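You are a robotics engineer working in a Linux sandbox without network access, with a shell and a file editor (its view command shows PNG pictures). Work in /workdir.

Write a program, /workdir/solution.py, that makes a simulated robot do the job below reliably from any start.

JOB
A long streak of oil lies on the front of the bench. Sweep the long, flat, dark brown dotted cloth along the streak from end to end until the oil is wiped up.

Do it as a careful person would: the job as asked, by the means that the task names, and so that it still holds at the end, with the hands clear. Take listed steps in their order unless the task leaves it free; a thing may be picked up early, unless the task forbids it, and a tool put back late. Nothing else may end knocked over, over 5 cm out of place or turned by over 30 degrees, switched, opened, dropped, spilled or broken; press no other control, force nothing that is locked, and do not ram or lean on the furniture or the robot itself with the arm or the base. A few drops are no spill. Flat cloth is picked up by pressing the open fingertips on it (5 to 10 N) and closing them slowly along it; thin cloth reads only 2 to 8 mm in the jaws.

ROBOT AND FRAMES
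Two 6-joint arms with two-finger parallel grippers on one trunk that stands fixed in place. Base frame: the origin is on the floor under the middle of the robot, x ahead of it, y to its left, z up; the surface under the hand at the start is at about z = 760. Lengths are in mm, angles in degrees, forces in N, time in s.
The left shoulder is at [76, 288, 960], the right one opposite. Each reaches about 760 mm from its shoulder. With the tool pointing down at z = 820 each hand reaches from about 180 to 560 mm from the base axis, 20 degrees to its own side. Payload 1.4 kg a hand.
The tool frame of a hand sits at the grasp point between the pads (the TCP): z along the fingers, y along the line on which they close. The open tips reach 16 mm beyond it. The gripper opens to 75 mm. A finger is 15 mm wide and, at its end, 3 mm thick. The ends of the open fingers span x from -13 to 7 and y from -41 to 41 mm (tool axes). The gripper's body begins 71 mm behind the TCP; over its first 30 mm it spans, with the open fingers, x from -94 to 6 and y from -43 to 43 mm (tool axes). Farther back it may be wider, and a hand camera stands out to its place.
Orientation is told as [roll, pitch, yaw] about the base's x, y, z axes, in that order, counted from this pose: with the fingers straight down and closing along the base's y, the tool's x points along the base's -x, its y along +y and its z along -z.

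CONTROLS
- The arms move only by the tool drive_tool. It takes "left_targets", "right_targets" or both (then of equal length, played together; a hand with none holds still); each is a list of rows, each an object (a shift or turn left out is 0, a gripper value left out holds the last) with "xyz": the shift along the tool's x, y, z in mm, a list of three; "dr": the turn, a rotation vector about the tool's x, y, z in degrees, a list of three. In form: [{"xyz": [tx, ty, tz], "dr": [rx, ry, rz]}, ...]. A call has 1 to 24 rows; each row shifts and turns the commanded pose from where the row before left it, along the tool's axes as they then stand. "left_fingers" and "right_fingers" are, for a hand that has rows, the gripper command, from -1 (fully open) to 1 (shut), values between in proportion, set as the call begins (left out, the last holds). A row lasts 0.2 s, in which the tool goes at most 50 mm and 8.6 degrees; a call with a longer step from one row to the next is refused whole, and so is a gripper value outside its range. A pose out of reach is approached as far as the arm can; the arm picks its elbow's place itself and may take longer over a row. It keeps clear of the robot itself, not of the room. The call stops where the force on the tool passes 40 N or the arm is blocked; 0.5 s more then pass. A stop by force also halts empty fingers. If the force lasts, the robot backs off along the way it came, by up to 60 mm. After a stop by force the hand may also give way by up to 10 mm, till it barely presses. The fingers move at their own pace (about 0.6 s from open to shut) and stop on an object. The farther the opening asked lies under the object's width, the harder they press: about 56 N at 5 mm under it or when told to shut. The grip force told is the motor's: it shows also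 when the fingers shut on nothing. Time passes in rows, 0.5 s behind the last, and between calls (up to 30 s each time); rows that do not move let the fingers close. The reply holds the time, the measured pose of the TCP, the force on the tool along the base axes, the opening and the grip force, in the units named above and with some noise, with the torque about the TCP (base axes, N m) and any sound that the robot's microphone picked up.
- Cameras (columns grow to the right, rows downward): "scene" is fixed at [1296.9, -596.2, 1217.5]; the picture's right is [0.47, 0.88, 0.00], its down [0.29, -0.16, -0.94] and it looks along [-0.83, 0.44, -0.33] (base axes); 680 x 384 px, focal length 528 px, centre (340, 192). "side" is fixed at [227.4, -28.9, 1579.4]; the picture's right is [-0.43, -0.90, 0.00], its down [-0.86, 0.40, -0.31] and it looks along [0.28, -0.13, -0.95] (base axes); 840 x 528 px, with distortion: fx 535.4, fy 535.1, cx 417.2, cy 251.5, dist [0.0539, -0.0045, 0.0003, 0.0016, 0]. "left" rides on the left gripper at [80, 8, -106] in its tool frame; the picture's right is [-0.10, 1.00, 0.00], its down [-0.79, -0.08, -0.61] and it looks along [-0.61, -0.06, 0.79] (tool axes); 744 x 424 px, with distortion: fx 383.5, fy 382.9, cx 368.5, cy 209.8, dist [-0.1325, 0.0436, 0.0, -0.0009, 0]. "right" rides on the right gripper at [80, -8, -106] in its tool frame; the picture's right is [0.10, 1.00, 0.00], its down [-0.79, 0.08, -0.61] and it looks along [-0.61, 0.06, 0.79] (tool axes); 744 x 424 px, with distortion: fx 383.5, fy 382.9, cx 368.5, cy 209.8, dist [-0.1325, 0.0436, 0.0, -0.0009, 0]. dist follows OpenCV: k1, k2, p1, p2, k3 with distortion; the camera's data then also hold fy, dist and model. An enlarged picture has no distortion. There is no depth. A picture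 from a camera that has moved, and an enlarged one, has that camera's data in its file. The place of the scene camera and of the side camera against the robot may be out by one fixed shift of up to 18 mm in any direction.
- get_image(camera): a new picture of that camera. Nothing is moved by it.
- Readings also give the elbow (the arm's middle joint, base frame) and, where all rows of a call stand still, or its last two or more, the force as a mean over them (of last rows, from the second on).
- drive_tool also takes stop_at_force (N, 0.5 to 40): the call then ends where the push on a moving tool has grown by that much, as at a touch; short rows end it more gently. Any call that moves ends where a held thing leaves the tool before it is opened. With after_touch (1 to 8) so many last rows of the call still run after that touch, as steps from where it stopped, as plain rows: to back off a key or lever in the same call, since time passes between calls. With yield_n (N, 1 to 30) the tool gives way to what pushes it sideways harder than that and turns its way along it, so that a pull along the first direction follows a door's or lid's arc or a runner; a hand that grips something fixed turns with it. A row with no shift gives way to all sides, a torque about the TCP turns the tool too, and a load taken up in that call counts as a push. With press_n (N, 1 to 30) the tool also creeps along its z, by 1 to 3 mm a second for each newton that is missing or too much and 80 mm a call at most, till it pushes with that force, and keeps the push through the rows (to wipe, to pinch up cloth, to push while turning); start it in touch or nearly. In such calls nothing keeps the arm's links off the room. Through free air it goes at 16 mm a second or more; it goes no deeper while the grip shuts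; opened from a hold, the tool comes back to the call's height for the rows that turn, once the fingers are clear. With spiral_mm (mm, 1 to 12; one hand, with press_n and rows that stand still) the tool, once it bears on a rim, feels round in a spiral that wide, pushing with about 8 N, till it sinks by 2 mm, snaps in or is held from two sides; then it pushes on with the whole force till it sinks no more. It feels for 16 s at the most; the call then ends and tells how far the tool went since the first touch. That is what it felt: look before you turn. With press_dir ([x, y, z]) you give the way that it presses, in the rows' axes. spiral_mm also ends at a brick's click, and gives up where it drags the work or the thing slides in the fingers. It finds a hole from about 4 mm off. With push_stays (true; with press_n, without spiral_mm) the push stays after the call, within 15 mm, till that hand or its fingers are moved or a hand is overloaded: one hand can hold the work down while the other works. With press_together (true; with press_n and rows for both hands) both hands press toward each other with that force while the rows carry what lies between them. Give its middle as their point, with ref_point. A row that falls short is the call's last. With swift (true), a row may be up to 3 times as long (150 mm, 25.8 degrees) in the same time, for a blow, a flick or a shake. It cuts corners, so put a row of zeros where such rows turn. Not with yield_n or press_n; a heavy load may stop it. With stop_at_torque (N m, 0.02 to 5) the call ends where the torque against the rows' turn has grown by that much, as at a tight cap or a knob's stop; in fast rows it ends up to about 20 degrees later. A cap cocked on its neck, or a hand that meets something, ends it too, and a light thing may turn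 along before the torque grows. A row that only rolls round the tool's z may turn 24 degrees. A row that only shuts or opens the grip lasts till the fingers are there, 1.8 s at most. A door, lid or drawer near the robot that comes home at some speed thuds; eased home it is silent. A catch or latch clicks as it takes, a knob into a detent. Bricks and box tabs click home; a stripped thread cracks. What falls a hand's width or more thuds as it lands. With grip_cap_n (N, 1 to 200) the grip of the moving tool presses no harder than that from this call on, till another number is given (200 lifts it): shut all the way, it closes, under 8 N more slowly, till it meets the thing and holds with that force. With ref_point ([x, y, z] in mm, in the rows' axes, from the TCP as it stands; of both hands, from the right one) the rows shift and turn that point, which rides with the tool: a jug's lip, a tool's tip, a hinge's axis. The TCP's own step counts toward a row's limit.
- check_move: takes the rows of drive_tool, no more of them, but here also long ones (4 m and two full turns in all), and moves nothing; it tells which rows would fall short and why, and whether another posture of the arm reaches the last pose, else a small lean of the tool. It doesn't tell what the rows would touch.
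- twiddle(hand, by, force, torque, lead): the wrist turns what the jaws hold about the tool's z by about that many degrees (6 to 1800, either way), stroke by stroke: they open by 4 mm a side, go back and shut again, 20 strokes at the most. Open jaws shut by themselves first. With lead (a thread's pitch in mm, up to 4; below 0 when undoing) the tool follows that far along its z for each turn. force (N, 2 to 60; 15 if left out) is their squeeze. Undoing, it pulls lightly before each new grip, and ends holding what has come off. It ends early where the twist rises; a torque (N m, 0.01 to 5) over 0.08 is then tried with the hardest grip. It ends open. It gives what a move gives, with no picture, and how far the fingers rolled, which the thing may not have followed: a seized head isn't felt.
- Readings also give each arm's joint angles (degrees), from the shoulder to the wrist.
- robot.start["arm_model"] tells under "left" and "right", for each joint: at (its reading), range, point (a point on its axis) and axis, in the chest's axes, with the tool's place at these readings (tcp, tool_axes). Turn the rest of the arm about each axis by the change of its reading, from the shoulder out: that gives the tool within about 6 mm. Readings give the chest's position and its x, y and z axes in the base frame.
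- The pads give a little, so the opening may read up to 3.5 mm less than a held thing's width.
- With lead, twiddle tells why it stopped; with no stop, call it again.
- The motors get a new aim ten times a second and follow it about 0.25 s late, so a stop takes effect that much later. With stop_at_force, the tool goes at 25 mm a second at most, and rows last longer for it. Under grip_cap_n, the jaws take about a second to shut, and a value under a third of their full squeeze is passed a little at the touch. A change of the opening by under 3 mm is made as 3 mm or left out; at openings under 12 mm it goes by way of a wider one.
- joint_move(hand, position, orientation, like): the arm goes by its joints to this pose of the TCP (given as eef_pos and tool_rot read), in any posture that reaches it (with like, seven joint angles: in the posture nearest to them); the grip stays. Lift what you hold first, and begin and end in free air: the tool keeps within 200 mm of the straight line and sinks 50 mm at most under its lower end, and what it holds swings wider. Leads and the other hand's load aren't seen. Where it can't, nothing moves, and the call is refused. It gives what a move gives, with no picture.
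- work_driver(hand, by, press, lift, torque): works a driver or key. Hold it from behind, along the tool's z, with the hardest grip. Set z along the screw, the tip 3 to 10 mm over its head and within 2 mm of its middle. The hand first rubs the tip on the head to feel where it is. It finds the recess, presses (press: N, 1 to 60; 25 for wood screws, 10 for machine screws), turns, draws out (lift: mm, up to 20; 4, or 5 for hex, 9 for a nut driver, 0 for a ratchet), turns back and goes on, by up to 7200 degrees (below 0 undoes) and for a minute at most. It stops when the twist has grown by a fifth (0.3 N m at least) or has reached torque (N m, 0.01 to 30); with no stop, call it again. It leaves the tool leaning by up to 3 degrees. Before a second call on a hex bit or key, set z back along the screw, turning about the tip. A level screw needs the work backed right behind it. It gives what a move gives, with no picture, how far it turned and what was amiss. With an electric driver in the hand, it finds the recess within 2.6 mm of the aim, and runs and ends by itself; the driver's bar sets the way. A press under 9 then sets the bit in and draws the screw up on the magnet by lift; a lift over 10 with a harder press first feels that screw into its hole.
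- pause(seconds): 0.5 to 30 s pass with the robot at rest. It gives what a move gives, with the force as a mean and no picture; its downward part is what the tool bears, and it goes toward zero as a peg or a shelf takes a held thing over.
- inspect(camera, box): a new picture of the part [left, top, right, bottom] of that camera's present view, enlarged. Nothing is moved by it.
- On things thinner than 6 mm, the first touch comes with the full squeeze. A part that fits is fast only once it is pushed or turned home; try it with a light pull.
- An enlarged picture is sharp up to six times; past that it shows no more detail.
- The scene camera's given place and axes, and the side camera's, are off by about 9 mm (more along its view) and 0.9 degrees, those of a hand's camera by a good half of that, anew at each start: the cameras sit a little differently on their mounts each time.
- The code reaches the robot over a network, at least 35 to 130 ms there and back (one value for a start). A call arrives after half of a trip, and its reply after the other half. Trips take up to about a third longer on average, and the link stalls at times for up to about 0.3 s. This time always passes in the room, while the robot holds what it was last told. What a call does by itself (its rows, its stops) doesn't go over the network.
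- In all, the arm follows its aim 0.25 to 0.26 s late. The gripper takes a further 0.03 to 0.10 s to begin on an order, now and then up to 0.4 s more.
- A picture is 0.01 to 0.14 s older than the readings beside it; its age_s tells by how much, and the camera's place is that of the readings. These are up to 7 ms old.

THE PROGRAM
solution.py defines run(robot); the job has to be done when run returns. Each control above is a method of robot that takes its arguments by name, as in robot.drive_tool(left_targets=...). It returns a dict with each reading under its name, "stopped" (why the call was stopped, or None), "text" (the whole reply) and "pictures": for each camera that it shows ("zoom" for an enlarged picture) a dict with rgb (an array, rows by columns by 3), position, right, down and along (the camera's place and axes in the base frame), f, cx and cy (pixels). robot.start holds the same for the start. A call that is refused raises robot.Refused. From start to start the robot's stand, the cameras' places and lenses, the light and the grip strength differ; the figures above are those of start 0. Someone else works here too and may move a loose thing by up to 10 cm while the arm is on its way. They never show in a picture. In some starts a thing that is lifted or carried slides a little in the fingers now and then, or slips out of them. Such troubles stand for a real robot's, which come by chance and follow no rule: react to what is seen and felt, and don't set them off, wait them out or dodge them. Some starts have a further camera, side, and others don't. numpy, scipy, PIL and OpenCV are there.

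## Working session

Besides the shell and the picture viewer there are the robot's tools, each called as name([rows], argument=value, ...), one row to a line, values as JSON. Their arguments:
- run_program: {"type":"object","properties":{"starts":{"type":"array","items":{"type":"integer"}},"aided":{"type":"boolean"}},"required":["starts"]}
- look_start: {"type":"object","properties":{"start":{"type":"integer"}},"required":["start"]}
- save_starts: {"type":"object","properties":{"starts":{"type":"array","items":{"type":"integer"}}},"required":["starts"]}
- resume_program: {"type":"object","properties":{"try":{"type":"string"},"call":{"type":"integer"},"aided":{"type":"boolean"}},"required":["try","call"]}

Start 0 reads:
t: 0.0
left_eef_pos: [327.8, 68.4, 930.1]
left_tool_rot: [0.2, -0.3, 0.0]
left_ft_force: [0.5, 1.2, -0.2]
left_wrist_torque: [0.03, 0.01, 0.01]
left_grip_width: 75.0
left_finger_force: 0.1
left_joint angles: [36.7, 26.3, 0.0, 83.4, 70.2, 90.4, 36.7]
left_elbow: [170.0, 218.2, 1197.0]
right_eef_pos: [318.5, -232.3, 954.0]
right_tool_rot: [0.3, 0.1, -0.1]
right_ft_force: [-0.2, 0.1, -0.1]
right_wrist_torque: [-0.04, 0.0, 0.01]
right_grip_width: 75.0
right_finger_force: 0.0
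right_joint angles: [12.5, 8.6, 0.0, 101.3, 70.1, 89.7, 12.6]
right_elbow: [117.8, -287.0, 1221.0]
chest position: [-0.2, -0.1, 959.9]
chest axes: [[1.0, -0.0002, 0.0], [0.0002, 1.0, 0.0], [0.0, 0.0, 1.0]]
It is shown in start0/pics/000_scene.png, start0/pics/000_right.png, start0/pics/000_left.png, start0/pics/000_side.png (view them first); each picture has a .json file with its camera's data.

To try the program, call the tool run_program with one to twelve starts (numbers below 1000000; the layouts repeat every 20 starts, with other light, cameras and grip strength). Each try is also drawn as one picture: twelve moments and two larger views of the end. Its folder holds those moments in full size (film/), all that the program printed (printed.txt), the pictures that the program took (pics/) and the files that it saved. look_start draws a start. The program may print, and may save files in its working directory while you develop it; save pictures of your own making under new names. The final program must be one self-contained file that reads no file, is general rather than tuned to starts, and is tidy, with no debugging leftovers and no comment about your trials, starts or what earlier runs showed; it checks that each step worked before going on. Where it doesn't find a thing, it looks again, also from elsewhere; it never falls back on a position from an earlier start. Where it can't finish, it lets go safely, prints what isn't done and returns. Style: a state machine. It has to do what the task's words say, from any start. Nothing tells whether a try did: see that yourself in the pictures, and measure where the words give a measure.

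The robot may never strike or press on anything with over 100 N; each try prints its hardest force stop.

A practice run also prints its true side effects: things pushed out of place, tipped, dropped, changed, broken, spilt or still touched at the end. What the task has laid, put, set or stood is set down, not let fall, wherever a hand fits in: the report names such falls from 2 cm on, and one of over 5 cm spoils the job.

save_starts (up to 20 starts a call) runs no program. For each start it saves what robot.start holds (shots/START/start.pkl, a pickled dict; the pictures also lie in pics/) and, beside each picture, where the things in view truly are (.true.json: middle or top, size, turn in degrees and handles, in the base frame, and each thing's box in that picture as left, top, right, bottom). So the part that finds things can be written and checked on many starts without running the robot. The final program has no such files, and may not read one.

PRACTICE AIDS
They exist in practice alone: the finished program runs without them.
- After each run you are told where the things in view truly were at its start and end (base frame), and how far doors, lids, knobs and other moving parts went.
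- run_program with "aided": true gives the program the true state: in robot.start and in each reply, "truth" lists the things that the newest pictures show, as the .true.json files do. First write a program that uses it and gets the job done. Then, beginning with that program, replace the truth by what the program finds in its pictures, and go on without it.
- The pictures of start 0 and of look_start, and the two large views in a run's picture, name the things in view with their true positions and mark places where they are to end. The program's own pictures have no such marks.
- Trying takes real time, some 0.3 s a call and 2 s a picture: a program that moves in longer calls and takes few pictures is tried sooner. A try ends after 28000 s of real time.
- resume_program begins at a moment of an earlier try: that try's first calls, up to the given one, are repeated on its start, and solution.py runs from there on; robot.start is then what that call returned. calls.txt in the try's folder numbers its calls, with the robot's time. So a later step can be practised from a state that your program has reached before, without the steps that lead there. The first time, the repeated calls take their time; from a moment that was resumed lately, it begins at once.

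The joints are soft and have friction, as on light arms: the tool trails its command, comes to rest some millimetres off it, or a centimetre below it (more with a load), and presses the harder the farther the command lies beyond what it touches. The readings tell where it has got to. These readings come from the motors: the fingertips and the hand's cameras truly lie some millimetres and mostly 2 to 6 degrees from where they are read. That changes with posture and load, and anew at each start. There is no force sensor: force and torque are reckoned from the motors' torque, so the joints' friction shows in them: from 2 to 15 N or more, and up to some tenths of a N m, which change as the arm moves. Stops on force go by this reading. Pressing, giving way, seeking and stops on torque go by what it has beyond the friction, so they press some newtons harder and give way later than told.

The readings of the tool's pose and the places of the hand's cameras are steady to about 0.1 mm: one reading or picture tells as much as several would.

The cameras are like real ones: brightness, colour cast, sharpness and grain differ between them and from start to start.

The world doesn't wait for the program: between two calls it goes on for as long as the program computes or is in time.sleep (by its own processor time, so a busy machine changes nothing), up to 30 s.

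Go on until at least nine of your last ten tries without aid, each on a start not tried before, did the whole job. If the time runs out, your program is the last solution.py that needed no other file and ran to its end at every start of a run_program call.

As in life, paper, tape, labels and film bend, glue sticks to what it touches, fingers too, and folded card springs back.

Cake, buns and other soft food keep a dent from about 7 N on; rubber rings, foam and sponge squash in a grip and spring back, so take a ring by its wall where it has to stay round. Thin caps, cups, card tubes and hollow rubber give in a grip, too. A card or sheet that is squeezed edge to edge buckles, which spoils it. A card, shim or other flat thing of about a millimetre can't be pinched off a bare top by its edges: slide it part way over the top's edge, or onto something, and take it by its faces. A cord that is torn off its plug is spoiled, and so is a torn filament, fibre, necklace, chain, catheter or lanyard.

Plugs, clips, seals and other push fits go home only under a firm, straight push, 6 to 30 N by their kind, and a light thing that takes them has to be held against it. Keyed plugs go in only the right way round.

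```bash
cd /workdir; ls -laR . | head -60; cat start0/pics/*.json
```

```text
.:
total 16
drwxr-xr-x  4 agent agent 4096 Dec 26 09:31 .
drwxr-xr-x 22 root  root  4096 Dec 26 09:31 ..
drwxr-xr-x  2 agent agent 4096 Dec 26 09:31 pics
drwxr-xr-x  3 agent agent 4096 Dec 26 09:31 start0

./pics:
total 8
drwxr-xr-x 2 agent agent 4096 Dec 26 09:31 .
drwxr-xr-x 4 agent agent 4096 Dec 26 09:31 ..

./start0:
total 12
drwxr-xr-x 3 agent agent 4096 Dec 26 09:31 .
drwxr-xr-x 4 agent agent 4096 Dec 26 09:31 ..
drwxr-xr-x 2 agent agent 4096 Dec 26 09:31 pics

./start0/pics:
total 1776
drwxr-xr-x 2 agent agent   4096 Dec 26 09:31 .
drwxr-xr-x 3 agent agent   4096 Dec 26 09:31 ..
-rw-r--r-- 1 agent agent    271 Jan  1  1970 000_left.json
-rw-r--r-- 1 agent agent 375290 Jan  1  1970 000_left.png
-rw-r--r-- 1 agent agent    272 Jan  1  1970 000_right.json
-rw-r--r-- 1 agent agent 397482 Jan  1  1970 000_right.png
-rw-r--r-- 1 agent agent    197 Jan  1  1970 000_scene.json
-rw-r--r-- 1 agent agent 382794 Jan  1  1970 000_scene.png
-rw-r--r-- 1 agent agent    275 Jan  1  1970 000_side.json
-rw-r--r-- 1 agent agent 629834 Jan  1  1970 000_side.png
{"position": [247.8, 76.6, 1035.7], "right": [0.0977, 0.9952, 0.0045], "down": [0.7838, -0.0797, 0.616], "along": [0.6134, -0.0566, -0.7877], "f": 383.5, "cx": 368.5, "cy": 209.8, "fy": 382.9, "dist": [-0.1325, 0.0436, 0.0, -0.0009, 0], "model": "radial", "age_s": 0.045}{"position": [238.5, -240.9, 1060.9], "right": [-0.0957, 0.9954, 0.0058], "down": [0.7881, 0.0722, 0.6113], "along": [0.6081, 0.0631, -0.7914], "f": 383.5, "cx": 368.5, "cy": 209.8, "fy": 382.9, "dist": [-0.1325, 0.0436, 0.0, -0.0009, 0], "model": "radial", "age_s": 0.03}{"position": [1296.9, -596.2, 1217.5], "right": [0.4704, 0.8824, 0.0], "down": [0.2944, -0.1569, -0.9427], "along":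 [-0.8319, 0.4435, -0.3336], "f": 527.5, "cx": 340.0, "cy": 192.0, "age_s": 0.018}{"position": [227.4, -28.9, 1579.4], "right": [-0.4265, -0.9045, 0.0], "down": [-0.8586, 0.4049, -0.3144], "along": [0.2843, -0.1341, -0.9493], "f": 535.4, "cx": 417.2, "cy": 251.5, "fy": 535.1, "dist": [0.0539, -0.0045, 0.0003, 0.0016, 0], "model": "radial", "age_s": 0.019}
```

View /workdir/start0/pics/000_scene.png

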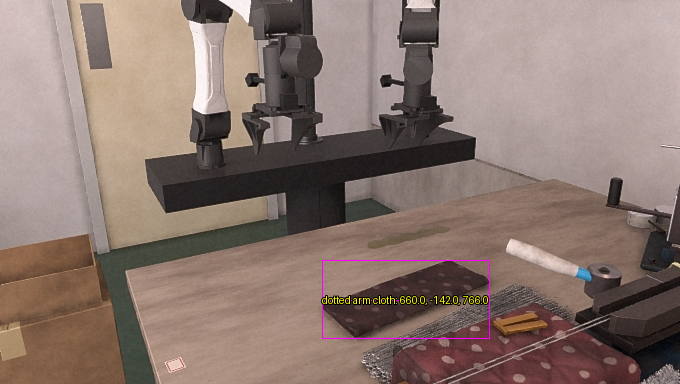

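View /workdir/start0/pics/000_right.png

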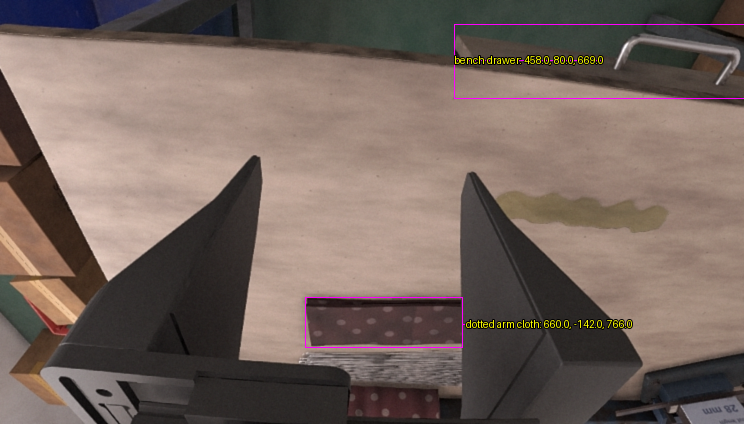

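View /workdir/start0/pics/000_left.png

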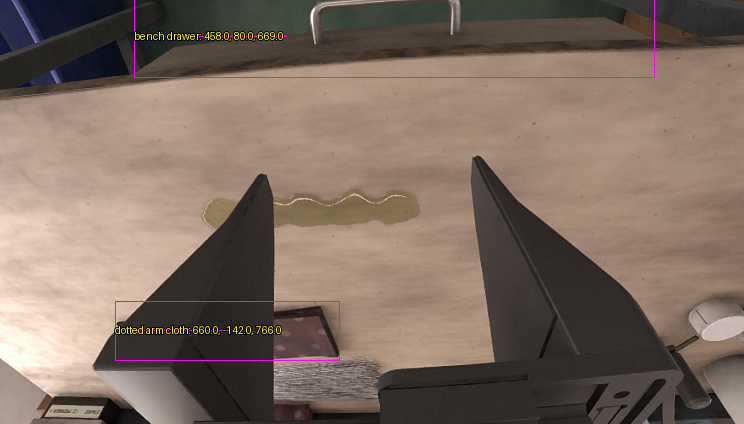

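View /workdir/start0/pics/000_side.png

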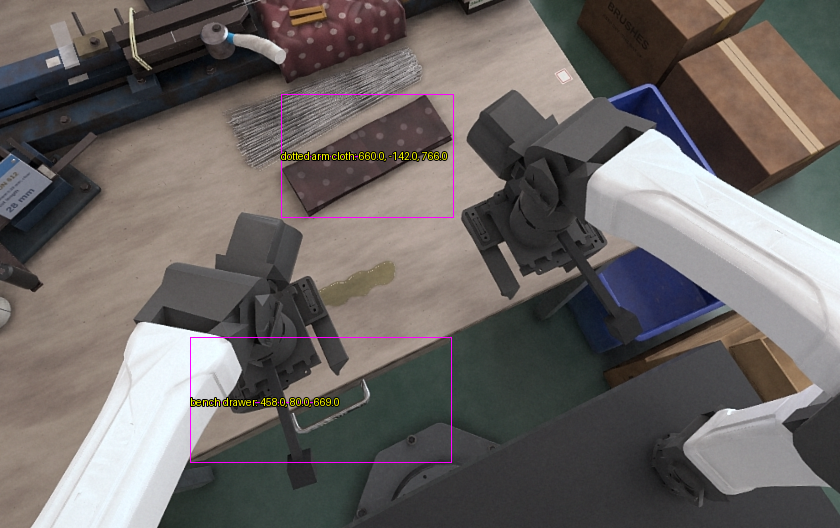

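save_starts(starts=[0,1,2,3,4,5,6,7,8,9,10,11,12,13,14,15,16,17,18,19])

```text
shots/0: start.pkl, pics/000_scene.true.json, pics/000_right.true.json, pics/000_left.true.json, pics/000_side.true.json
shots/1: start.pkl, pics/000_scene.true.json, pics/000_right.true.json, pics/000_left.true.json, pics/000_side.true.json
shots/2: start.pkl, pics/000_scene.true.json, pics/000_right.true.json, pics/000_left.true.json, pics/000_side.true.json
shots/3: start.pkl, pics/000_scene.true.json, pics/000_right.true.json, pics/000_left.true.json, pics/000_side.true.json
shots/4: start.pkl, pics/000_scene.true.json, pics/000_right.true.json, pics/000_left.true.json, pics/000_side.true.json
shots/5: start.pkl, pics/000_scene.true.json, pics/000_right.true.json, pics/000_left.true.json, pics/000_side.true.json
shots/6: start.pkl, pics/000_scene.true.json, pics/000_right.true.json, pics/000_left.true.json, pics/000_side.true.json
shots/7: start.pkl, pics/000_scene.true.json, pics/000_right.true.json, pics/000_left.true.json, pics/000_side.true.json
shots/8: start.pkl, pics/000_scene.true.json, pics/000_right.true.json, pics/000_left.true.json, pics/000_side.true.json
shots/9: start.pkl, pics/000_scene.true.json, pics/000_right.true.json, pics/000_left.true.json, pics/000_side.true.json
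shots/10: start.pkl, pics/000_scene.true.json, pics/000_right.true.json, pics/000_left.true.json, pics/000_side.true.json
shots/11: start.pkl, pics/000_scene.true.json, pics/000_right.true.json, pics/000_left.true.json, pics/000_side.true.json
shots/12: start.pkl, pics/000_scene.true.json, pics/000_right.true.json, pics/000_left.true.json, pics/000_side.true.json
shots/13: start.pkl, pics/000_scene.true.json, pics/000_right.true.json, pics/000_left.true.json, pics/000_side.true.json
shots/14: start.pkl, pics/000_scene.true.json, pics/000_right.true.json, pics/000_left.true.json, pics/000_side.true.json
shots/15: start.pkl, pics/000_scene.true.json, pics/000_right.true.json, pics/000_left.true.json, pics/000_side.true.json
shots/16: start.pkl, pics/000_scene.true.json, pics/000_right.true.json, pics/000_left.true.json, pics/000_side.true.json
shots/17: start.pkl, pics/000_scene.true.json, pics/000_right.true.json, pics/000_left.true.json, pics/000_side.true.json
shots/18: start.pkl, pics/000_scene.true.json, pics/000_right.true.json, pics/000_left.true.json, pics/000_side.true.json
shots/19: start.pkl, pics/000_scene.true.json, pics/000_right.true.json, pics/000_left.true.json, pics/000_side.true.json
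```

```bash
cd /workdir; ls shots/0 shots/0/pics; for f in shots/0/pics/*.true.json; do echo $f; cat $f; echo; done; python3 -c "
import pickle
s=pickle.load(open('shots/0/start.pkl','rb'))
for k,v in s.items():
    if k!='pictures': print(k, v)
for k,v in s['pictures'].items(): print(k,{a:(b.shape if a=='rgb' else b) for a,b in v.items()})
"; nproc; python3 -c "import cv2,scipy,numpy,sys;print(cv2.__version__,scipy.__version__,numpy.__version__,sys.version)"; pip list 2>/dev/null
```

```text
shots/0:
pics
start.pkl

shots/0/pics:
000_left.json
000_left.png
000_left.true.json
000_right.json
000_right.png
000_right.true.json
000_scene.json
000_scene.png
000_scene.true.json
000_side.json
000_side.png
000_side.true.json
shots/0/pics/000_left.true.json
{"time_s": 0.0, "things": [{"name": "dotted arm cloth", "centre": [660.0, -142.0, 766.0], "corners": [[721.0, -275.0, 763.0], [693.0, 0.0, 763.0], [597.0, -9.0, 763.0], [625.0, -281.0, 763.0]], "top_z": 771.0, "own_corners": [[597.0, -9.0, 763.0], [625.0, -281.0, 763.0], [630.0, -282.0, 769.0], [603.0, -11.0, 769.0]], "lies_open": 0.53, "box": [115, 301, 339, 360]}, {"name": "bench drawer", "centre": [458.0, 80.0, 669.0], "handles": [[302.0, 80.0, 680.0]], "moves": "slides", "axis": [-1.0, 0.0, 0.0], "now": 0.0, "shut_open": [0.0, 250.0], "box": [134, -4, 654, 77]}]}
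shots/0/pics/000_right.true.json
{"time_s": 0.0, "things": [{"name": "dotted arm cloth", "centre": [660.0, -142.0, 766.0], "corners": [[721.0, -275.0, 763.0], [693.0, 0.0, 763.0], [597.0, -9.0, 763.0], [625.0, -281.0, 763.0]], "top_z": 771.0, "own_corners": [[597.0, -9.0, 763.0], [625.0, -281.0, 763.0], [630.0, -282.0, 769.0], [603.0, -11.0, 769.0]], "lies_open": 0.53, "box": [305, 297, 462, 347]}, {"name": "bench drawer", "centre": [458.0, 80.0, 669.0], "handles": [[302.0, 80.0, 680.0]], "moves": "slides", "axis": [-1.0, 0.0, 0.0], "now": 0.0, "shut_open": [0.0, 250.0], "box": [454, 24, 749, 98]}]}
shots/0/pics/000_scene.true.json
{"time_s": 0.0, "things": [{"name": "dotted arm cloth", "centre": [660.0, -142.0, 766.0], "corners": [[721.0, -275.0, 763.0], [693.0, 0.0, 763.0], [597.0, -9.0, 763.0], [625.0, -281.0, 763.0]], "top_z": 771.0, "own_corners": [[597.0, -9.0, 763.0], [625.0, -281.0, 763.0], [630.0, -282.0, 769.0], [603.0, -11.0, 769.0]], "lies_open": 0.53, "box": [322, 260, 489, 338]}, {"name": "bench drawer", "centre": [458.0, 80.0, 669.0], "handles": [[302.0, 80.0, 680.0]], "moves": "slides", "axis": [-1.0, 0.0, 0.0], "now": 0.0, "shut_open": [0.0, 250.0]}]}
shots/0/pics/000_side.true.json
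{"time_s": 0.0, "things": [{"name": "dotted arm cloth", "centre": [660.0, -142.0, 766.0], "corners": [[721.0, -275.0, 763.0], [693.0, 0.0, 763.0], [597.0, -9.0, 763.0], [625.0, -281.0, 763.0]], "top_z": 771.0, "own_corners": [[597.0, -9.0, 763.0], [625.0, -281.0, 763.0], [630.0, -282.0, 769.0], [603.0, -11.0, 769.0]], "lies_open": 0.53, "box": [281, 94, 453, 217]}, {"name": "bench drawer", "centre": [458.0, 80.0, 669.0], "handles": [[302.0, 80.0, 680.0]], "moves": "slides", "axis": [-1.0, 0.0, 0.0], "now": 0.0, "shut_open": [0.0, 250.0], "box": [190, 337, 451, 462]}]}
stopped None
text t: 0.0
left_eef_pos: [327.8, 68.4, 930.1]
left_tool_rot: [0.2, -0.3, 0.0]
left_ft_force: [0.5, 1.2, -0.2]
left_wrist_torque: [0.03, 0.01, 0.01]
left_grip_width: 75.0
left_finger_force: 0.1
left_joint angles: [36.7, 26.3, 0.0, 83.4, 70.2, 90.4, 36.7]
left_elbow: [170.0, 218.2, 1197.0]
right_eef_pos: [318.5, -232.3, 954.0]
right_tool_rot: [0.3, 0.1, -0.1]
right_ft_force: [-0.2, 0.1, -0.1]
right_wrist_torque: [-0.04, 0.0, 0.01]
right_grip_width: 75.0
right_finger_force: 0.0
right_joint angles: [12.5, 8.6, 0.0, 101.3, 70.1, 89.7, 12.6]
right_elbow: [117.8, -287.0, 1221.0]
chest position: [-0.2, -0.1, 959.9]
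chest axes: [[1.0, -0.0002, 0.0], [0.0002, 1.0, 0.0], [0.0, 0.0, 1.0]]
t 0.0
left_eef_pos [327.8, 68.4, 930.1]
left_tool_rot [0.2, -0.3, 0.0]
left_ft_force [0.5, 1.2, -0.2]
left_wrist_torque [0.03, 0.01, 0.01]
left_grip_width 75.0
left_finger_force 0.1
left_joint angles [36.7, 26.3, 0.0, 83.4, 70.2, 90.4, 36.7]
left_elbow [170.0, 218.2, 1197.0]
right_eef_pos [318.5, -232.3, 954.0]
right_tool_rot [0.3, 0.1, -0.1]
right_ft_force [-0.2, 0.1, -0.1]
right_wrist_torque [-0.04, 0.0, 0.01]
right_grip_width 75.0
right_finger_force 0.0
right_joint angles [12.5, 8.6, 0.0, 101.3, 70.1, 89.7, 12.6]
right_elbow [117.8, -287.0, 1221.0]
chest position [-0.2, -0.1, 959.9]
chest axes [[1.0, -0.0002, 0.0], [0.0002, 1.0, 0.0], [0.0, 0.0, 1.0]]
arm_model {'left': {'at': [36.73, 26.31, 0.0, 83.36, 70.18, 90.35, 36.75], 'range': [[-148.0, 173.0], [-88.0, 118.0], [0.0, 0.0], [2.0, 175.0], [-88.0, 88.0], [2.0, 178.0], [-118.0, 118.0]], 'point': [[60.0, 300.0, -40.9], [76.0, 288.0, 0.0], [76.0, 288.0, 0.0], [169.8, 218.0, 236.7], [370.9, 68.0, 210.7], [402.7, 44.2, 136.8], [371.2, 68.0, 101.4]], 'axis': [[0.0, 0.0, -1.0], [0.5981, 0.8014, 0.0], [0.0, 0.0, 0.0], [0.5981, 0.8014, 0.0], [0.5981, 0.8014, 0.0], [0.8014, -0.5981, 0.0028], [-0.0059, -0.0033, 1.0]], 'slides': [False, False, False, False, False, False, False], 'tcp': [328.0, 68.4, -29.8], 'tool_axes': [[-1.0, -0.0002, -0.0059], [-0.0002, 1.0, 0.0033], [0.0059, 0.0033, -1.0]]}, 'right': {'at': [12.49, 8.56, 0.0, 101.31, 70.13, 89.71, 12.59], 'range': [[-148.0, 173.0], [-88.0, 118.0], [0.0, 0.0], [2.0, 175.0], [-88.0, 88.0], [2.0, 178.0], [-118.0, 118.0]], 'point': [[60.0, -300.0, -40.9], [79.5, -295.6, 0.0], [79.5, -295.6, 0.0], [117.9, -287.2, 261.1], [362.8, -232.9, 234.2], [401.3, -224.4, 160.2], [362.7, -232.7, 124.9]], 'axis': [[0.0,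 0.0, 1.0], [-0.2163, 0.9763, 0.0], [0.0, 0.0, 0.0], [-0.2163, 0.9763, 0.0], [-0.2163, 0.9763, 0.0], [-0.9763, -0.2163, -0.0001], [-0.001, 0.0049, -1.0]], 'slides': [False, False, False, False, False, False, False], 'tcp': [318.6, -232.0, -6.0], 'tool_axes': [[-1.0, 0.0018, 0.001], [0.0018, 1.0, 0.0049], [-0.001, 0.0049, -1.0]]}}
scene {'position': array([1296.9, -596.2, 1217.5]), 'right': array([0.4704, 0.8824, 0.    ]), 'down': array([ 0.2944, -0.1569, -0.9427]), 'along': array([-0.8319,  0.4435, -0.3336]), 'f': 527.5, 'cx': 340.0, 'cy': 192.0, 'age_s': 0.018, 'rgb': (384, 680, 3)}
right {'position': array([ 238.5, -240.9, 1060.9]), 'right': array([-0.0957,  0.9954,  0.0058]), 'down': array([0.7881, 0.0722, 0.6113]), 'along': array([ 0.6081,  0.0631, -0.7914]), 'f': 383.5, 'cx': 368.5, 'cy': 209.8, 'fy': 382.9, 'dist': array([-0.1325,  0.0436,  0.    , -0.0009,  0.    ]), 'model': 'radial', 'age_s': 0.03, 'rgb': (424, 744, 3)}
left {'position': array([ 247.8,   76.6, 1035.7]), 'right': array([0.0977, 0.9952, 0.0045]), 'down': array([ 0.7838, -0.0797,  0.616 ]), 'along': array([ 0.6134, -0.0566, -0.7877]), 'f': 383.5, 'cx': 368.5, 'cy': 209.8, 'fy': 382.9, 'dist': array([-0.1325,  0.0436,  0.    , -0.0009,  0.    ]), 'model': 'radial', 'age_s': 0.045, 'rgb': (424, 744, 3)}
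side {'position': array([ 227.4,  -28.9, 1579.4]), 'right': array([-0.4265, -0.9045,  0.    ]), 'down': array([-0.8586,  0.4049, -0.3144]), 'along': array([ 0.2843, -0.1341, -0.9493]), 'f': 535.4, 'cx': 417.2, 'cy': 251.5, 'fy': 535.1, 'dist': array([ 0.0539, -0.0045,  0.0003,  0.0016,  0.    ]), 'model': 'radial', 'age_s': 0.019, 'rgb': (528, 840, 3)}
2
4.12.0 1.16.1 2.3.5 3.13.15 (main, Aug  5 2026, 12:25:43) [GCC 15.3.0]
```

```bash
cd /workdir; mkdir -p dev; cat > dev/mont.py <<'E'
import pickle, json, numpy as np, cv2
for cam in ['scene','side','left','right']:
    ims=[]
    for i in range(20):
        s=pickle.load(open(f'shots/{i}/start.pkl','rb'))
        im=s['pictures'][cam]['rgb'][:,:,::-1].copy() if cam in s['pictures'] else np.zeros((300,480,3),np.uint8)
        im=cv2.resize(im,(480,290),interpolation=cv2.INTER_AREA)
        cv2.putText(im,str(i),(5,22),0,0.8,(0,255,255),2)
        ims.append(im)
    cv2.imwrite(f'dev/m_{cam}.png',np.vstack([np.hstack(ims[r*4:r*4+4]) for r in range(5)]))
for i in range(20):
    s=pickle.load(open(f'shots/{i}/start.pkl','rb'))
    t=json.load(open(f'shots/{i}/pics/000_scene.true.json'))
    print(i,s['left_eef_pos'],s['right_eef_pos'],s['pictures']['scene']['position'],s['pictures']['side']['position'])
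    for th in t['things']:
        print('    ',th['name'],th['centre'],th.get('corners'),th.get('top_z'),th.get('lies_open'),th.get('handles'))
E
python3 dev/mont.py
```

```text
0 [327.8, 68.4, 930.1] [318.5, -232.3, 954.0] [1296.9 -596.2 1217.5] [ 227.4  -28.9 1579.4]
     dotted arm cloth [660.0, -142.0, 766.0] [[721.0, -275.0, 763.0], [693.0, 0.0, 763.0], [597.0, -9.0, 763.0], [625.0, -281.0, 763.0]] 771.0 0.53 None
     bench drawer [458.0, 80.0, 669.0] None None None [[302.0, 80.0, 680.0]]
1 [314.6, 106.5, 951.4] [319.7, -230.5, 953.7] [1056.2   45.7 1095.8] [ 250.3 -161.7 1597.4]
     dotted arm cloth [610.0, -142.0, 766.0] [[671.0, -275.0, 763.0], [643.0, 0.0, 763.0], [547.0, -9.0, 763.0], [575.0, -281.0, 763.0]] 771.0 0.53 None
     bench drawer [408.0, 80.0, 669.0] None None None [[252.0, 80.0, 680.0]]
     hairpin wire [689.0, -128.0, 760.0] None None None None
     hairpin wire [690.0, -121.0, 762.0] None None None None
     hairpin wire [694.0, -120.0, 763.0] None None None None
     hairpin wire [702.0, -131.0, 767.0] None None None None
     hairpin wire [696.0, -116.0, 764.0] None None None None
     hairpin wire [701.0, -121.0, 765.0] None None None None
     hairpin wire [704.0, -126.0, 766.0] None None None None
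     hairpin wire [700.0, -117.0, 760.0] None None None None
     hairpin wire [703.0, -112.0, 762.0] None None None None
     hairpin wire [710.0, -131.0, 764.0] None None None None
     hairpin wire [706.0, -118.0, 763.0] None None None None
     hairpin wire [709.0, -114.0, 769.0] None None None None
     hairpin wire [713.0, -119.0, 767.0] None None None None
     hairpin wire [714.0, -125.0, 765.0] None None None None
2 [358.6, 167.8, 930.4] [357.2, -165.7, 929.9] [ 989.4 -422.  1029.6] [ 294.3  119.9 1599.4]
     dotted arm cloth [660.0, -92.0, 766.0] [[721.0, -225.0, 763.0], [693.0, 50.0, 763.0], [597.0, 41.0, 763.0], [625.0, -231.0, 763.0]] 771.0 0.53 None
     bench drawer [458.0, 130.0, 669.0] None None None [[302.0, 130.0, 680.0]]
     hairpin wire [739.0, -78.0, 760.0] None None None None
     hairpin wire [740.0, -71.0, 762.0] None None None None
     hairpin wire [744.0, -70.0, 763.0] None None None None
     hairpin wire [746.0, -66.0, 764.0] None None None None
     hairpin wire [752.0, -81.0, 767.0] None None None None
     hairpin wire [751.0, -71.0, 765.0] None None None None
     hairpin wire [754.0, -76.0, 766.0] None None None None
     hairpin wire [750.0, -67.0, 760.0] None None None None
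     hairpin wire [753.0, -62.0, 762.0] None None None None
     hairpin wire [756.0, -68.0, 763.0] None None None None
     hairpin wire [760.0, -81.0, 764.0] None None None None
     hairpin wire [759.0, -64.0, 769.0] None None None None
     hairpin wire [763.0, -69.0, 767.0] None None None None
     hairpin wire [764.0, -75.0, 765.0] None None None None
3 [357.9, 169.8, 930.7] [360.9, -158.2, 930.0] [1021.2 -216.  1135.8] [ 245.4  -85.7 1604.8]
     dotted arm cloth [610.0, -92.0, 766.0] [[671.0, -225.0, 763.0], [643.0, 50.0, 763.0], [547.0, 41.0, 763.0], [575.0, -231.0, 763.0]] 771.0 0.53 None
     bench drawer [408.0, 130.0, 669.0] None None None [[252.0, 130.0, 680.0]]
     hairpin wire [689.0, -78.0, 760.0] None None None None
     hairpin wire [690.0, -71.0, 762.0] None None None None
     hairpin wire [694.0, -70.0, 763.0] None None None None
     hairpin wire [696.0, -66.0, 764.0] None None None None
     hairpin wire [702.0, -81.0, 767.0] None None None None
     hairpin wire [701.0, -71.0, 765.0] None None None None
     hairpin wire [704.0, -76.0, 766.0] None None None None
     hairpin wire [700.0, -67.0, 760.0] None None None None
     hairpin wire [703.0, -62.0, 762.0] None None None None
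     hairpin wire [710.0, -81.0, 764.0] None None None None
     hairpin wire [706.0, -68.0, 763.0] None None None None
     hairpin wire [709.0, -64.0, 769.0] None None None None
     hairpin wire [713.0, -69.0, 767.0] None None None None
     hairpin wire [714.0, -75.0, 765.0] None None None None
4 [324.2, 78.1, 954.8] [284.0, -173.9, 1022.4] [1089.8  -60.1 1185.2] [ 434.     2.  1621.5]
     dotted arm cloth [660.0, -142.0, 766.0] [[721.0, -275.0, 763.0], [693.0, 0.0, 763.0], [597.0, -9.0, 763.0], [625.0, -281.0, 763.0]] 771.0 0.53 None
     bench drawer [458.0, 80.0, 669.0] None None None [[302.0, 80.0, 680.0]]
5 [312.7, 111.1, 954.4] [318.5, -232.6, 995.4] [1183.1 -619.8 1318.1] [ 312.4   91.2 1596.4]
     dotted arm cloth [610.0, -142.0, 766.0] [[671.0, -275.0, 763.0], [643.0, 0.0, 763.0], [547.0, -9.0, 763.0], [575.0, -281.0, 763.0]] 771.0 0.53 None
     bench drawer [408.0, 80.0, 669.0] None None None [[252.0, 80.0, 680.0]]
6 [316.0, 106.5, 930.4] [371.7, -133.0, 929.8] [1118.6  -96.5 1057.4] [ 284.7   -3.1 1603.2]
     dotted arm cloth [660.0, -92.0, 766.0] [[721.0, -225.0, 763.0], [693.0, 50.0, 763.0], [597.0, 41.0, 763.0], [625.0, -231.0, 763.0]] 771.0 0.53 None
     bench drawer [458.0, 130.0, 669.0] None None None [[302.0, 130.0, 680.0]]
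     hairpin wire [739.0, -78.0, 760.0] None None None None
     hairpin wire [740.0, -71.0, 762.0] None None None None
     hairpin wire [744.0, -70.0, 763.0] None None None None
     hairpin wire [746.0, -66.0, 764.0] None None None None
     hairpin wire [752.0, -81.0, 767.0] None None None None
     hairpin wire [751.0, -71.0, 765.0] None None None None
     hairpin wire [754.0, -76.0, 766.0] None None None None
     hairpin wire [750.0, -67.0, 760.0] None None None None
     hairpin wire [753.0, -62.0, 762.0] None None None None
     hairpin wire [756.0, -68.0, 763.0] None None None None
     hairpin wire [759.0, -64.0, 769.0] None None None None
     hairpin wire [760.0, -81.0, 764.0] None None None None
     hairpin wire [763.0, -69.0, 767.0] None None None None
     hairpin wire [764.0, -74.0, 765.0] None None None None
7 [369.3, 141.1, 930.6] [299.1, -147.4, 995.1] [1072.    -6.5 1074.5] [ 267.7   86.7 1605.4]
     dotted arm cloth [610.0, -92.0, 766.0] [[671.0, -225.0, 763.0], [643.0, 50.0, 763.0], [547.0, 41.0, 763.0], [575.0, -231.0, 763.0]] 771.0 0.53 None
     bench drawer [408.0, 130.0, 669.0] None None None [[252.0, 130.0, 680.0]]
     hairpin wire [690.0, -71.0, 762.0] None None None None
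     hairpin wire [696.0, -66.0, 764.0] None None None None
     hairpin wire [694.0, -70.0, 763.0] None None None None
     hairpin wire [689.0, -78.0, 760.0] None None None None
     hairpin wire [703.0, -62.0, 762.0] None None None None
     hairpin wire [700.0, -67.0, 760.0] None None None None
     hairpin wire [701.0, -71.0, 765.0] None None None None
     hairpin wire [709.0, -64.0, 769.0] None None None None
     hairpin wire [706.0, -68.0, 763.0] None None None None
     hairpin wire [704.0, -76.0, 766.0] None None None None
     hairpin wire [702.0, -81.0, 767.0] None None None None
     hairpin wire [713.0, -69.0, 767.0] None None None None
     hairpin wire [713.0, -69.0, 760.0] None None None None
     hairpin wire [716.0, -66.0, 762.0] None None None None
8 [310.9, 123.9, 998.6] [278.8, -184.0, 1009.0] [1135.3   48.7 1033.7] [ 162.   -15.7 1574.4]
     dotted arm cloth [660.0, -142.0, 766.0] [[721.0, -275.0, 763.0], [693.0, 0.0, 763.0], [597.0, -9.0, 763.0], [625.0, -281.0, 763.0]] 771.0 0.53 None
     bench drawer [458.0, 80.0, 669.0] None None None [[302.0, 80.0, 680.0]]
9 [320.1, 92.9, 930.5] [340.6, -197.1, 975.5] [1069.6   58.8 1052.6] [ 177.1    3.7 1949. ]
     dotted arm cloth [610.0, -142.0, 766.0] [[671.0, -275.0, 763.0], [643.0, 0.0, 763.0], [547.0, -9.0, 763.0], [575.0, -281.0, 763.0]] 771.0 0.53 None
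     bench drawer [408.0, 80.0, 669.0] None None None [[252.0, 80.0, 680.0]]
     hairpin wire [689.0, -128.0, 760.0] None None None None
     hairpin wire [690.0, -121.0, 762.0] None None None None
     hairpin wire [694.0, -120.0, 763.0] None None None None
     hairpin wire [696.0, -116.0, 764.0] None None None None
     hairpin wire [702.0, -131.0, 767.0] None None None None
     hairpin wire [701.0, -121.0, 765.0] None None None None
     hairpin wire [704.0, -126.0, 766.0] None None None None
     hairpin wire [700.0, -117.0, 760.0] None None None None
     hairpin wire [703.0, -112.0, 762.0] None None None None
     hairpin wire [706.0, -118.0, 763.0] None None None None
     hairpin wire [710.0, -131.0, 764.0] None None None None
     hairpin wire [709.0, -114.0, 769.0] None None None None
     hairpin wire [713.0, -119.0, 767.0] None None None None
     hairpin wire [714.0, -125.0, 765.0] None None None None
10 [366.0, 151.4, 930.7] [299.4, -147.1, 973.1] [1084.1  -63.6 1191.9] [ 437.4  187.1 1601. ]
     dotted arm cloth [660.0, -92.0, 766.0] [[721.0, -225.0, 763.0], [693.0, 50.0, 763.0], [597.0, 41.0, 763.0], [625.0, -231.0, 763.0]] 771.0 0.53 None
     bench drawer [458.0, 130.0, 669.0] None None None [[302.0, 130.0, 680.0]]
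11 [313.0, 118.3, 977.1] [285.2, -171.7, 1023.8] [ 958.2 -391.7 1083.9] [ 549.2 -206.  1572.2]
     dotted arm cloth [610.0, -92.0, 766.0] [[671.0, -225.0, 763.0], [643.0, 50.0, 763.0], [547.0, 41.0, 763.0], [575.0, -231.0, 763.0]] 771.0 0.53 None
     bench drawer [408.0, 130.0, 669.0] None None None [[252.0, 130.0, 680.0]]
12 [266.0, 56.0, 953.6] [298.3, -149.8, 1005.5] [1379.1 -320.5 1153.6] [ 413.7  124.5 1602.8]
     dotted arm cloth [610.0, -142.0, 766.0] [[671.0, -275.0, 763.0], [643.0, 0.0, 763.0], [547.0, -9.0, 763.0], [575.0, -281.0, 763.0]] 771.0 0.53 None
     bench drawer [408.0, 80.0, 669.0] None None None [[252.0, 80.0, 680.0]]
13 [313.2, 117.5, 966.9] [390.5, -170.4, 929.9] [1407.4 -311.  1189. ] [ 357.  -133.2 1602.9]
     dotted arm cloth [660.0, -92.0, 766.0] [[721.0, -225.0, 763.0], [693.0, 50.0, 763.0], [597.0, 41.0, 763.0], [625.0, -231.0, 763.0]] 771.0 0.53 None
     bench drawer [458.0, 130.0, 669.0] None None None [[302.0, 130.0, 680.0]]
     hairpin wire [739.0, -78.0, 760.0] None None None None
     hairpin wire [740.0, -71.0, 762.0] None None None None
     hairpin wire [744.0, -70.0, 763.0] None None None None
     hairpin wire [752.0, -81.0, 767.0] None None None None
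     hairpin wire [746.0, -66.0, 764.0] None None None None
     hairpin wire [751.0, -71.0, 765.0] None None None None
     hairpin wire [754.0, -76.0, 766.0] None None None None
     hairpin wire [750.0, -67.0, 760.0] None None None None
     hairpin wire [753.0, -62.0, 762.0] None None None None
     hairpin wire [760.0, -81.0, 764.0] None None None None
     hairpin wire [756.0, -68.0, 763.0] None None None None
     hairpin wire [759.0, -64.0, 769.0] None None None None
     hairpin wire [763.0, -69.0, 767.0] None None None None
     hairpin wire [764.0, -75.0, 765.0] None None None None
14 [317.6, 100.5, 930.4] [338.9, -201.1, 929.6] [1030.6 -107.9 1167.6] [ 195.9  -69.7 1944.1]
     dotted arm cloth [610.0, -92.0, 766.0] [[671.0, -225.0, 763.0], [643.0, 50.0, 763.0], [547.0, 41.0, 763.0], [575.0, -231.0, 763.0]] 771.0 0.53 None
     bench drawer [408.0, 130.0, 669.0] None None None [[252.0, 130.0, 680.0]]
     hairpin wire [689.0, -78.0, 760.0] None None None None
     hairpin wire [690.0, -71.0, 762.0] None None None None
     hairpin wire [694.0, -70.0, 763.0] None None None None
     hairpin wire [702.0, -81.0, 767.0] None None None None
     hairpin wire [696.0, -66.0, 764.0] None None None None
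     hairpin wire [701.0, -71.0, 765.0] None None None None
     hairpin wire [704.0, -76.0, 766.0] None None None None
     hairpin wire [700.0, -67.0, 760.0] None None None None
     hairpin wire [710.0, -81.0, 764.0] None None None None
     hairpin wire [703.0, -62.0, 762.0] None None None None
     hairpin wire [706.0, -68.0, 763.0] None None None None
     hairpin wire [709.0, -64.0, 769.0] None None None None
     hairpin wire [714.0, -75.0, 765.0] None None None None
     hairpin wire [713.0, -69.0, 767.0] None None None None
15 [303.6, 141.2, 999.4] [355.2, -171.9, 929.7] [ 131.6 -600.4 1159.3] [  52.6  107.3 1887.7]
     dotted arm cloth [660.0, -92.0, 766.0] [[721.0, -225.0, 763.0], [693.0, 50.0, 763.0], [597.0, 41.0, 763.0], [625.0, -231.0, 763.0]] 771.0 0.53 None
     bench drawer [458.0, 130.0, 669.0] None None None [[302.0, 130.0, 680.0]]
     hairpin wire [739.0, -78.0, 760.0] None None None None
     hairpin wire [740.0, -71.0, 762.0] None None None None
     hairpin wire [744.0, -70.0, 763.0] None None None None
     hairpin wire [746.0, -66.0, 764.0] None None None None
     hairpin wire [752.0, -81.0, 767.0] None None None None
     hairpin wire [751.0, -71.0, 765.0] None None None None
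     hairpin wire [754.0, -76.0, 766.0] None None None None
     hairpin wire [750.0, -67.0, 760.0] None None None None
     hairpin wire [753.0, -62.0, 762.0] None None None None
     hairpin wire [760.0, -81.0, 764.0] None None None None
     hairpin wire [756.0, -68.0, 763.0] None None None None
     hairpin wire [759.0, -64.0, 769.0] None None None None
16 [300.6, 147.4, 1019.8] [296.2, -152.9, 989.5] [1029.1 -248.7 1066.6] [ 218.1  105.  1594.9]
     dotted arm cloth [610.0, -92.0, 766.0] [[671.0, -225.0, 763.0], [643.0, 50.0, 763.0], [547.0, 41.0, 763.0], [575.0, -231.0, 763.0]] 771.0 0.53 None
     bench drawer [408.0, 130.0, 669.0] None None None [[252.0, 130.0, 680.0]]
17 [297.5, 151.6, 975.9] [286.6, -169.4, 1004.5] [1106.9 -120.9 1092.4] [ 159.7  -44.5 1562.2]
     dotted arm cloth [660.0, -92.0, 766.0] [[721.0, -225.0, 763.0], [693.0, 50.0, 763.0], [597.0, 41.0, 763.0], [625.0, -231.0, 763.0]] 771.0 0.53 None
     bench drawer [458.0, 130.0, 669.0] None None None [[302.0, 130.0, 680.0]]
18 [262.1, 72.4, 1006.7] [359.3, -162.3, 930.2] [1370.9 -140.5 1250.7] [ 196.3 -106.8 1582.7]
     dotted arm cloth [610.0, -92.0, 766.0] [[671.0, -225.0, 763.0], [643.0, 50.0, 763.0], [547.0, 41.0, 763.0], [575.0, -231.0, 763.0]] 771.0 0.53 None
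     bench drawer [408.0, 130.0, 669.0] None None None [[252.0, 130.0, 680.0]]
     hairpin wire [689.0, -78.0, 760.0] None None None None
     hairpin wire [690.0, -71.0, 762.0] None None None None
     hairpin wire [694.0, -70.0, 763.0] None None None None
     hairpin wire [702.0, -81.0, 767.0] None None None None
     hairpin wire [696.0, -66.0, 764.0] None None None None
     hairpin wire [701.0, -71.0, 765.0] None None None None
     hairpin wire [704.0, -76.0, 766.0] None None None None
     hairpin wire [700.0, -67.0, 760.0] None None None None
     hairpin wire [703.0, -62.0, 762.0] None None None None
     hairpin wire [710.0, -81.0, 764.0] None None None None
     hairpin wire [706.0, -68.0, 763.0] None None None None
     hairpin wire [709.0, -64.0, 769.0] None None None None
     hairpin wire [713.0, -69.0, 767.0] None None None None
     hairpin wire [714.0, -75.0, 765.0] None None None None
19 [307.6, 134.4, 969.9] [296.3, -153.8, 1002.9] [1258.6 -504.3 1235.1] [ -28.5   52.8 1883.9]
     dotted arm cloth [610.0, -92.0, 766.0] [[671.0, -225.0, 763.0], [643.0, 50.0, 763.0], [547.0, 41.0, 763.0], [575.0, -231.0, 763.0]] 771.0 0.53 None
     bench drawer [408.0, 130.0, 669.0] None None None [[252.0, 130.0, 680.0]]
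```

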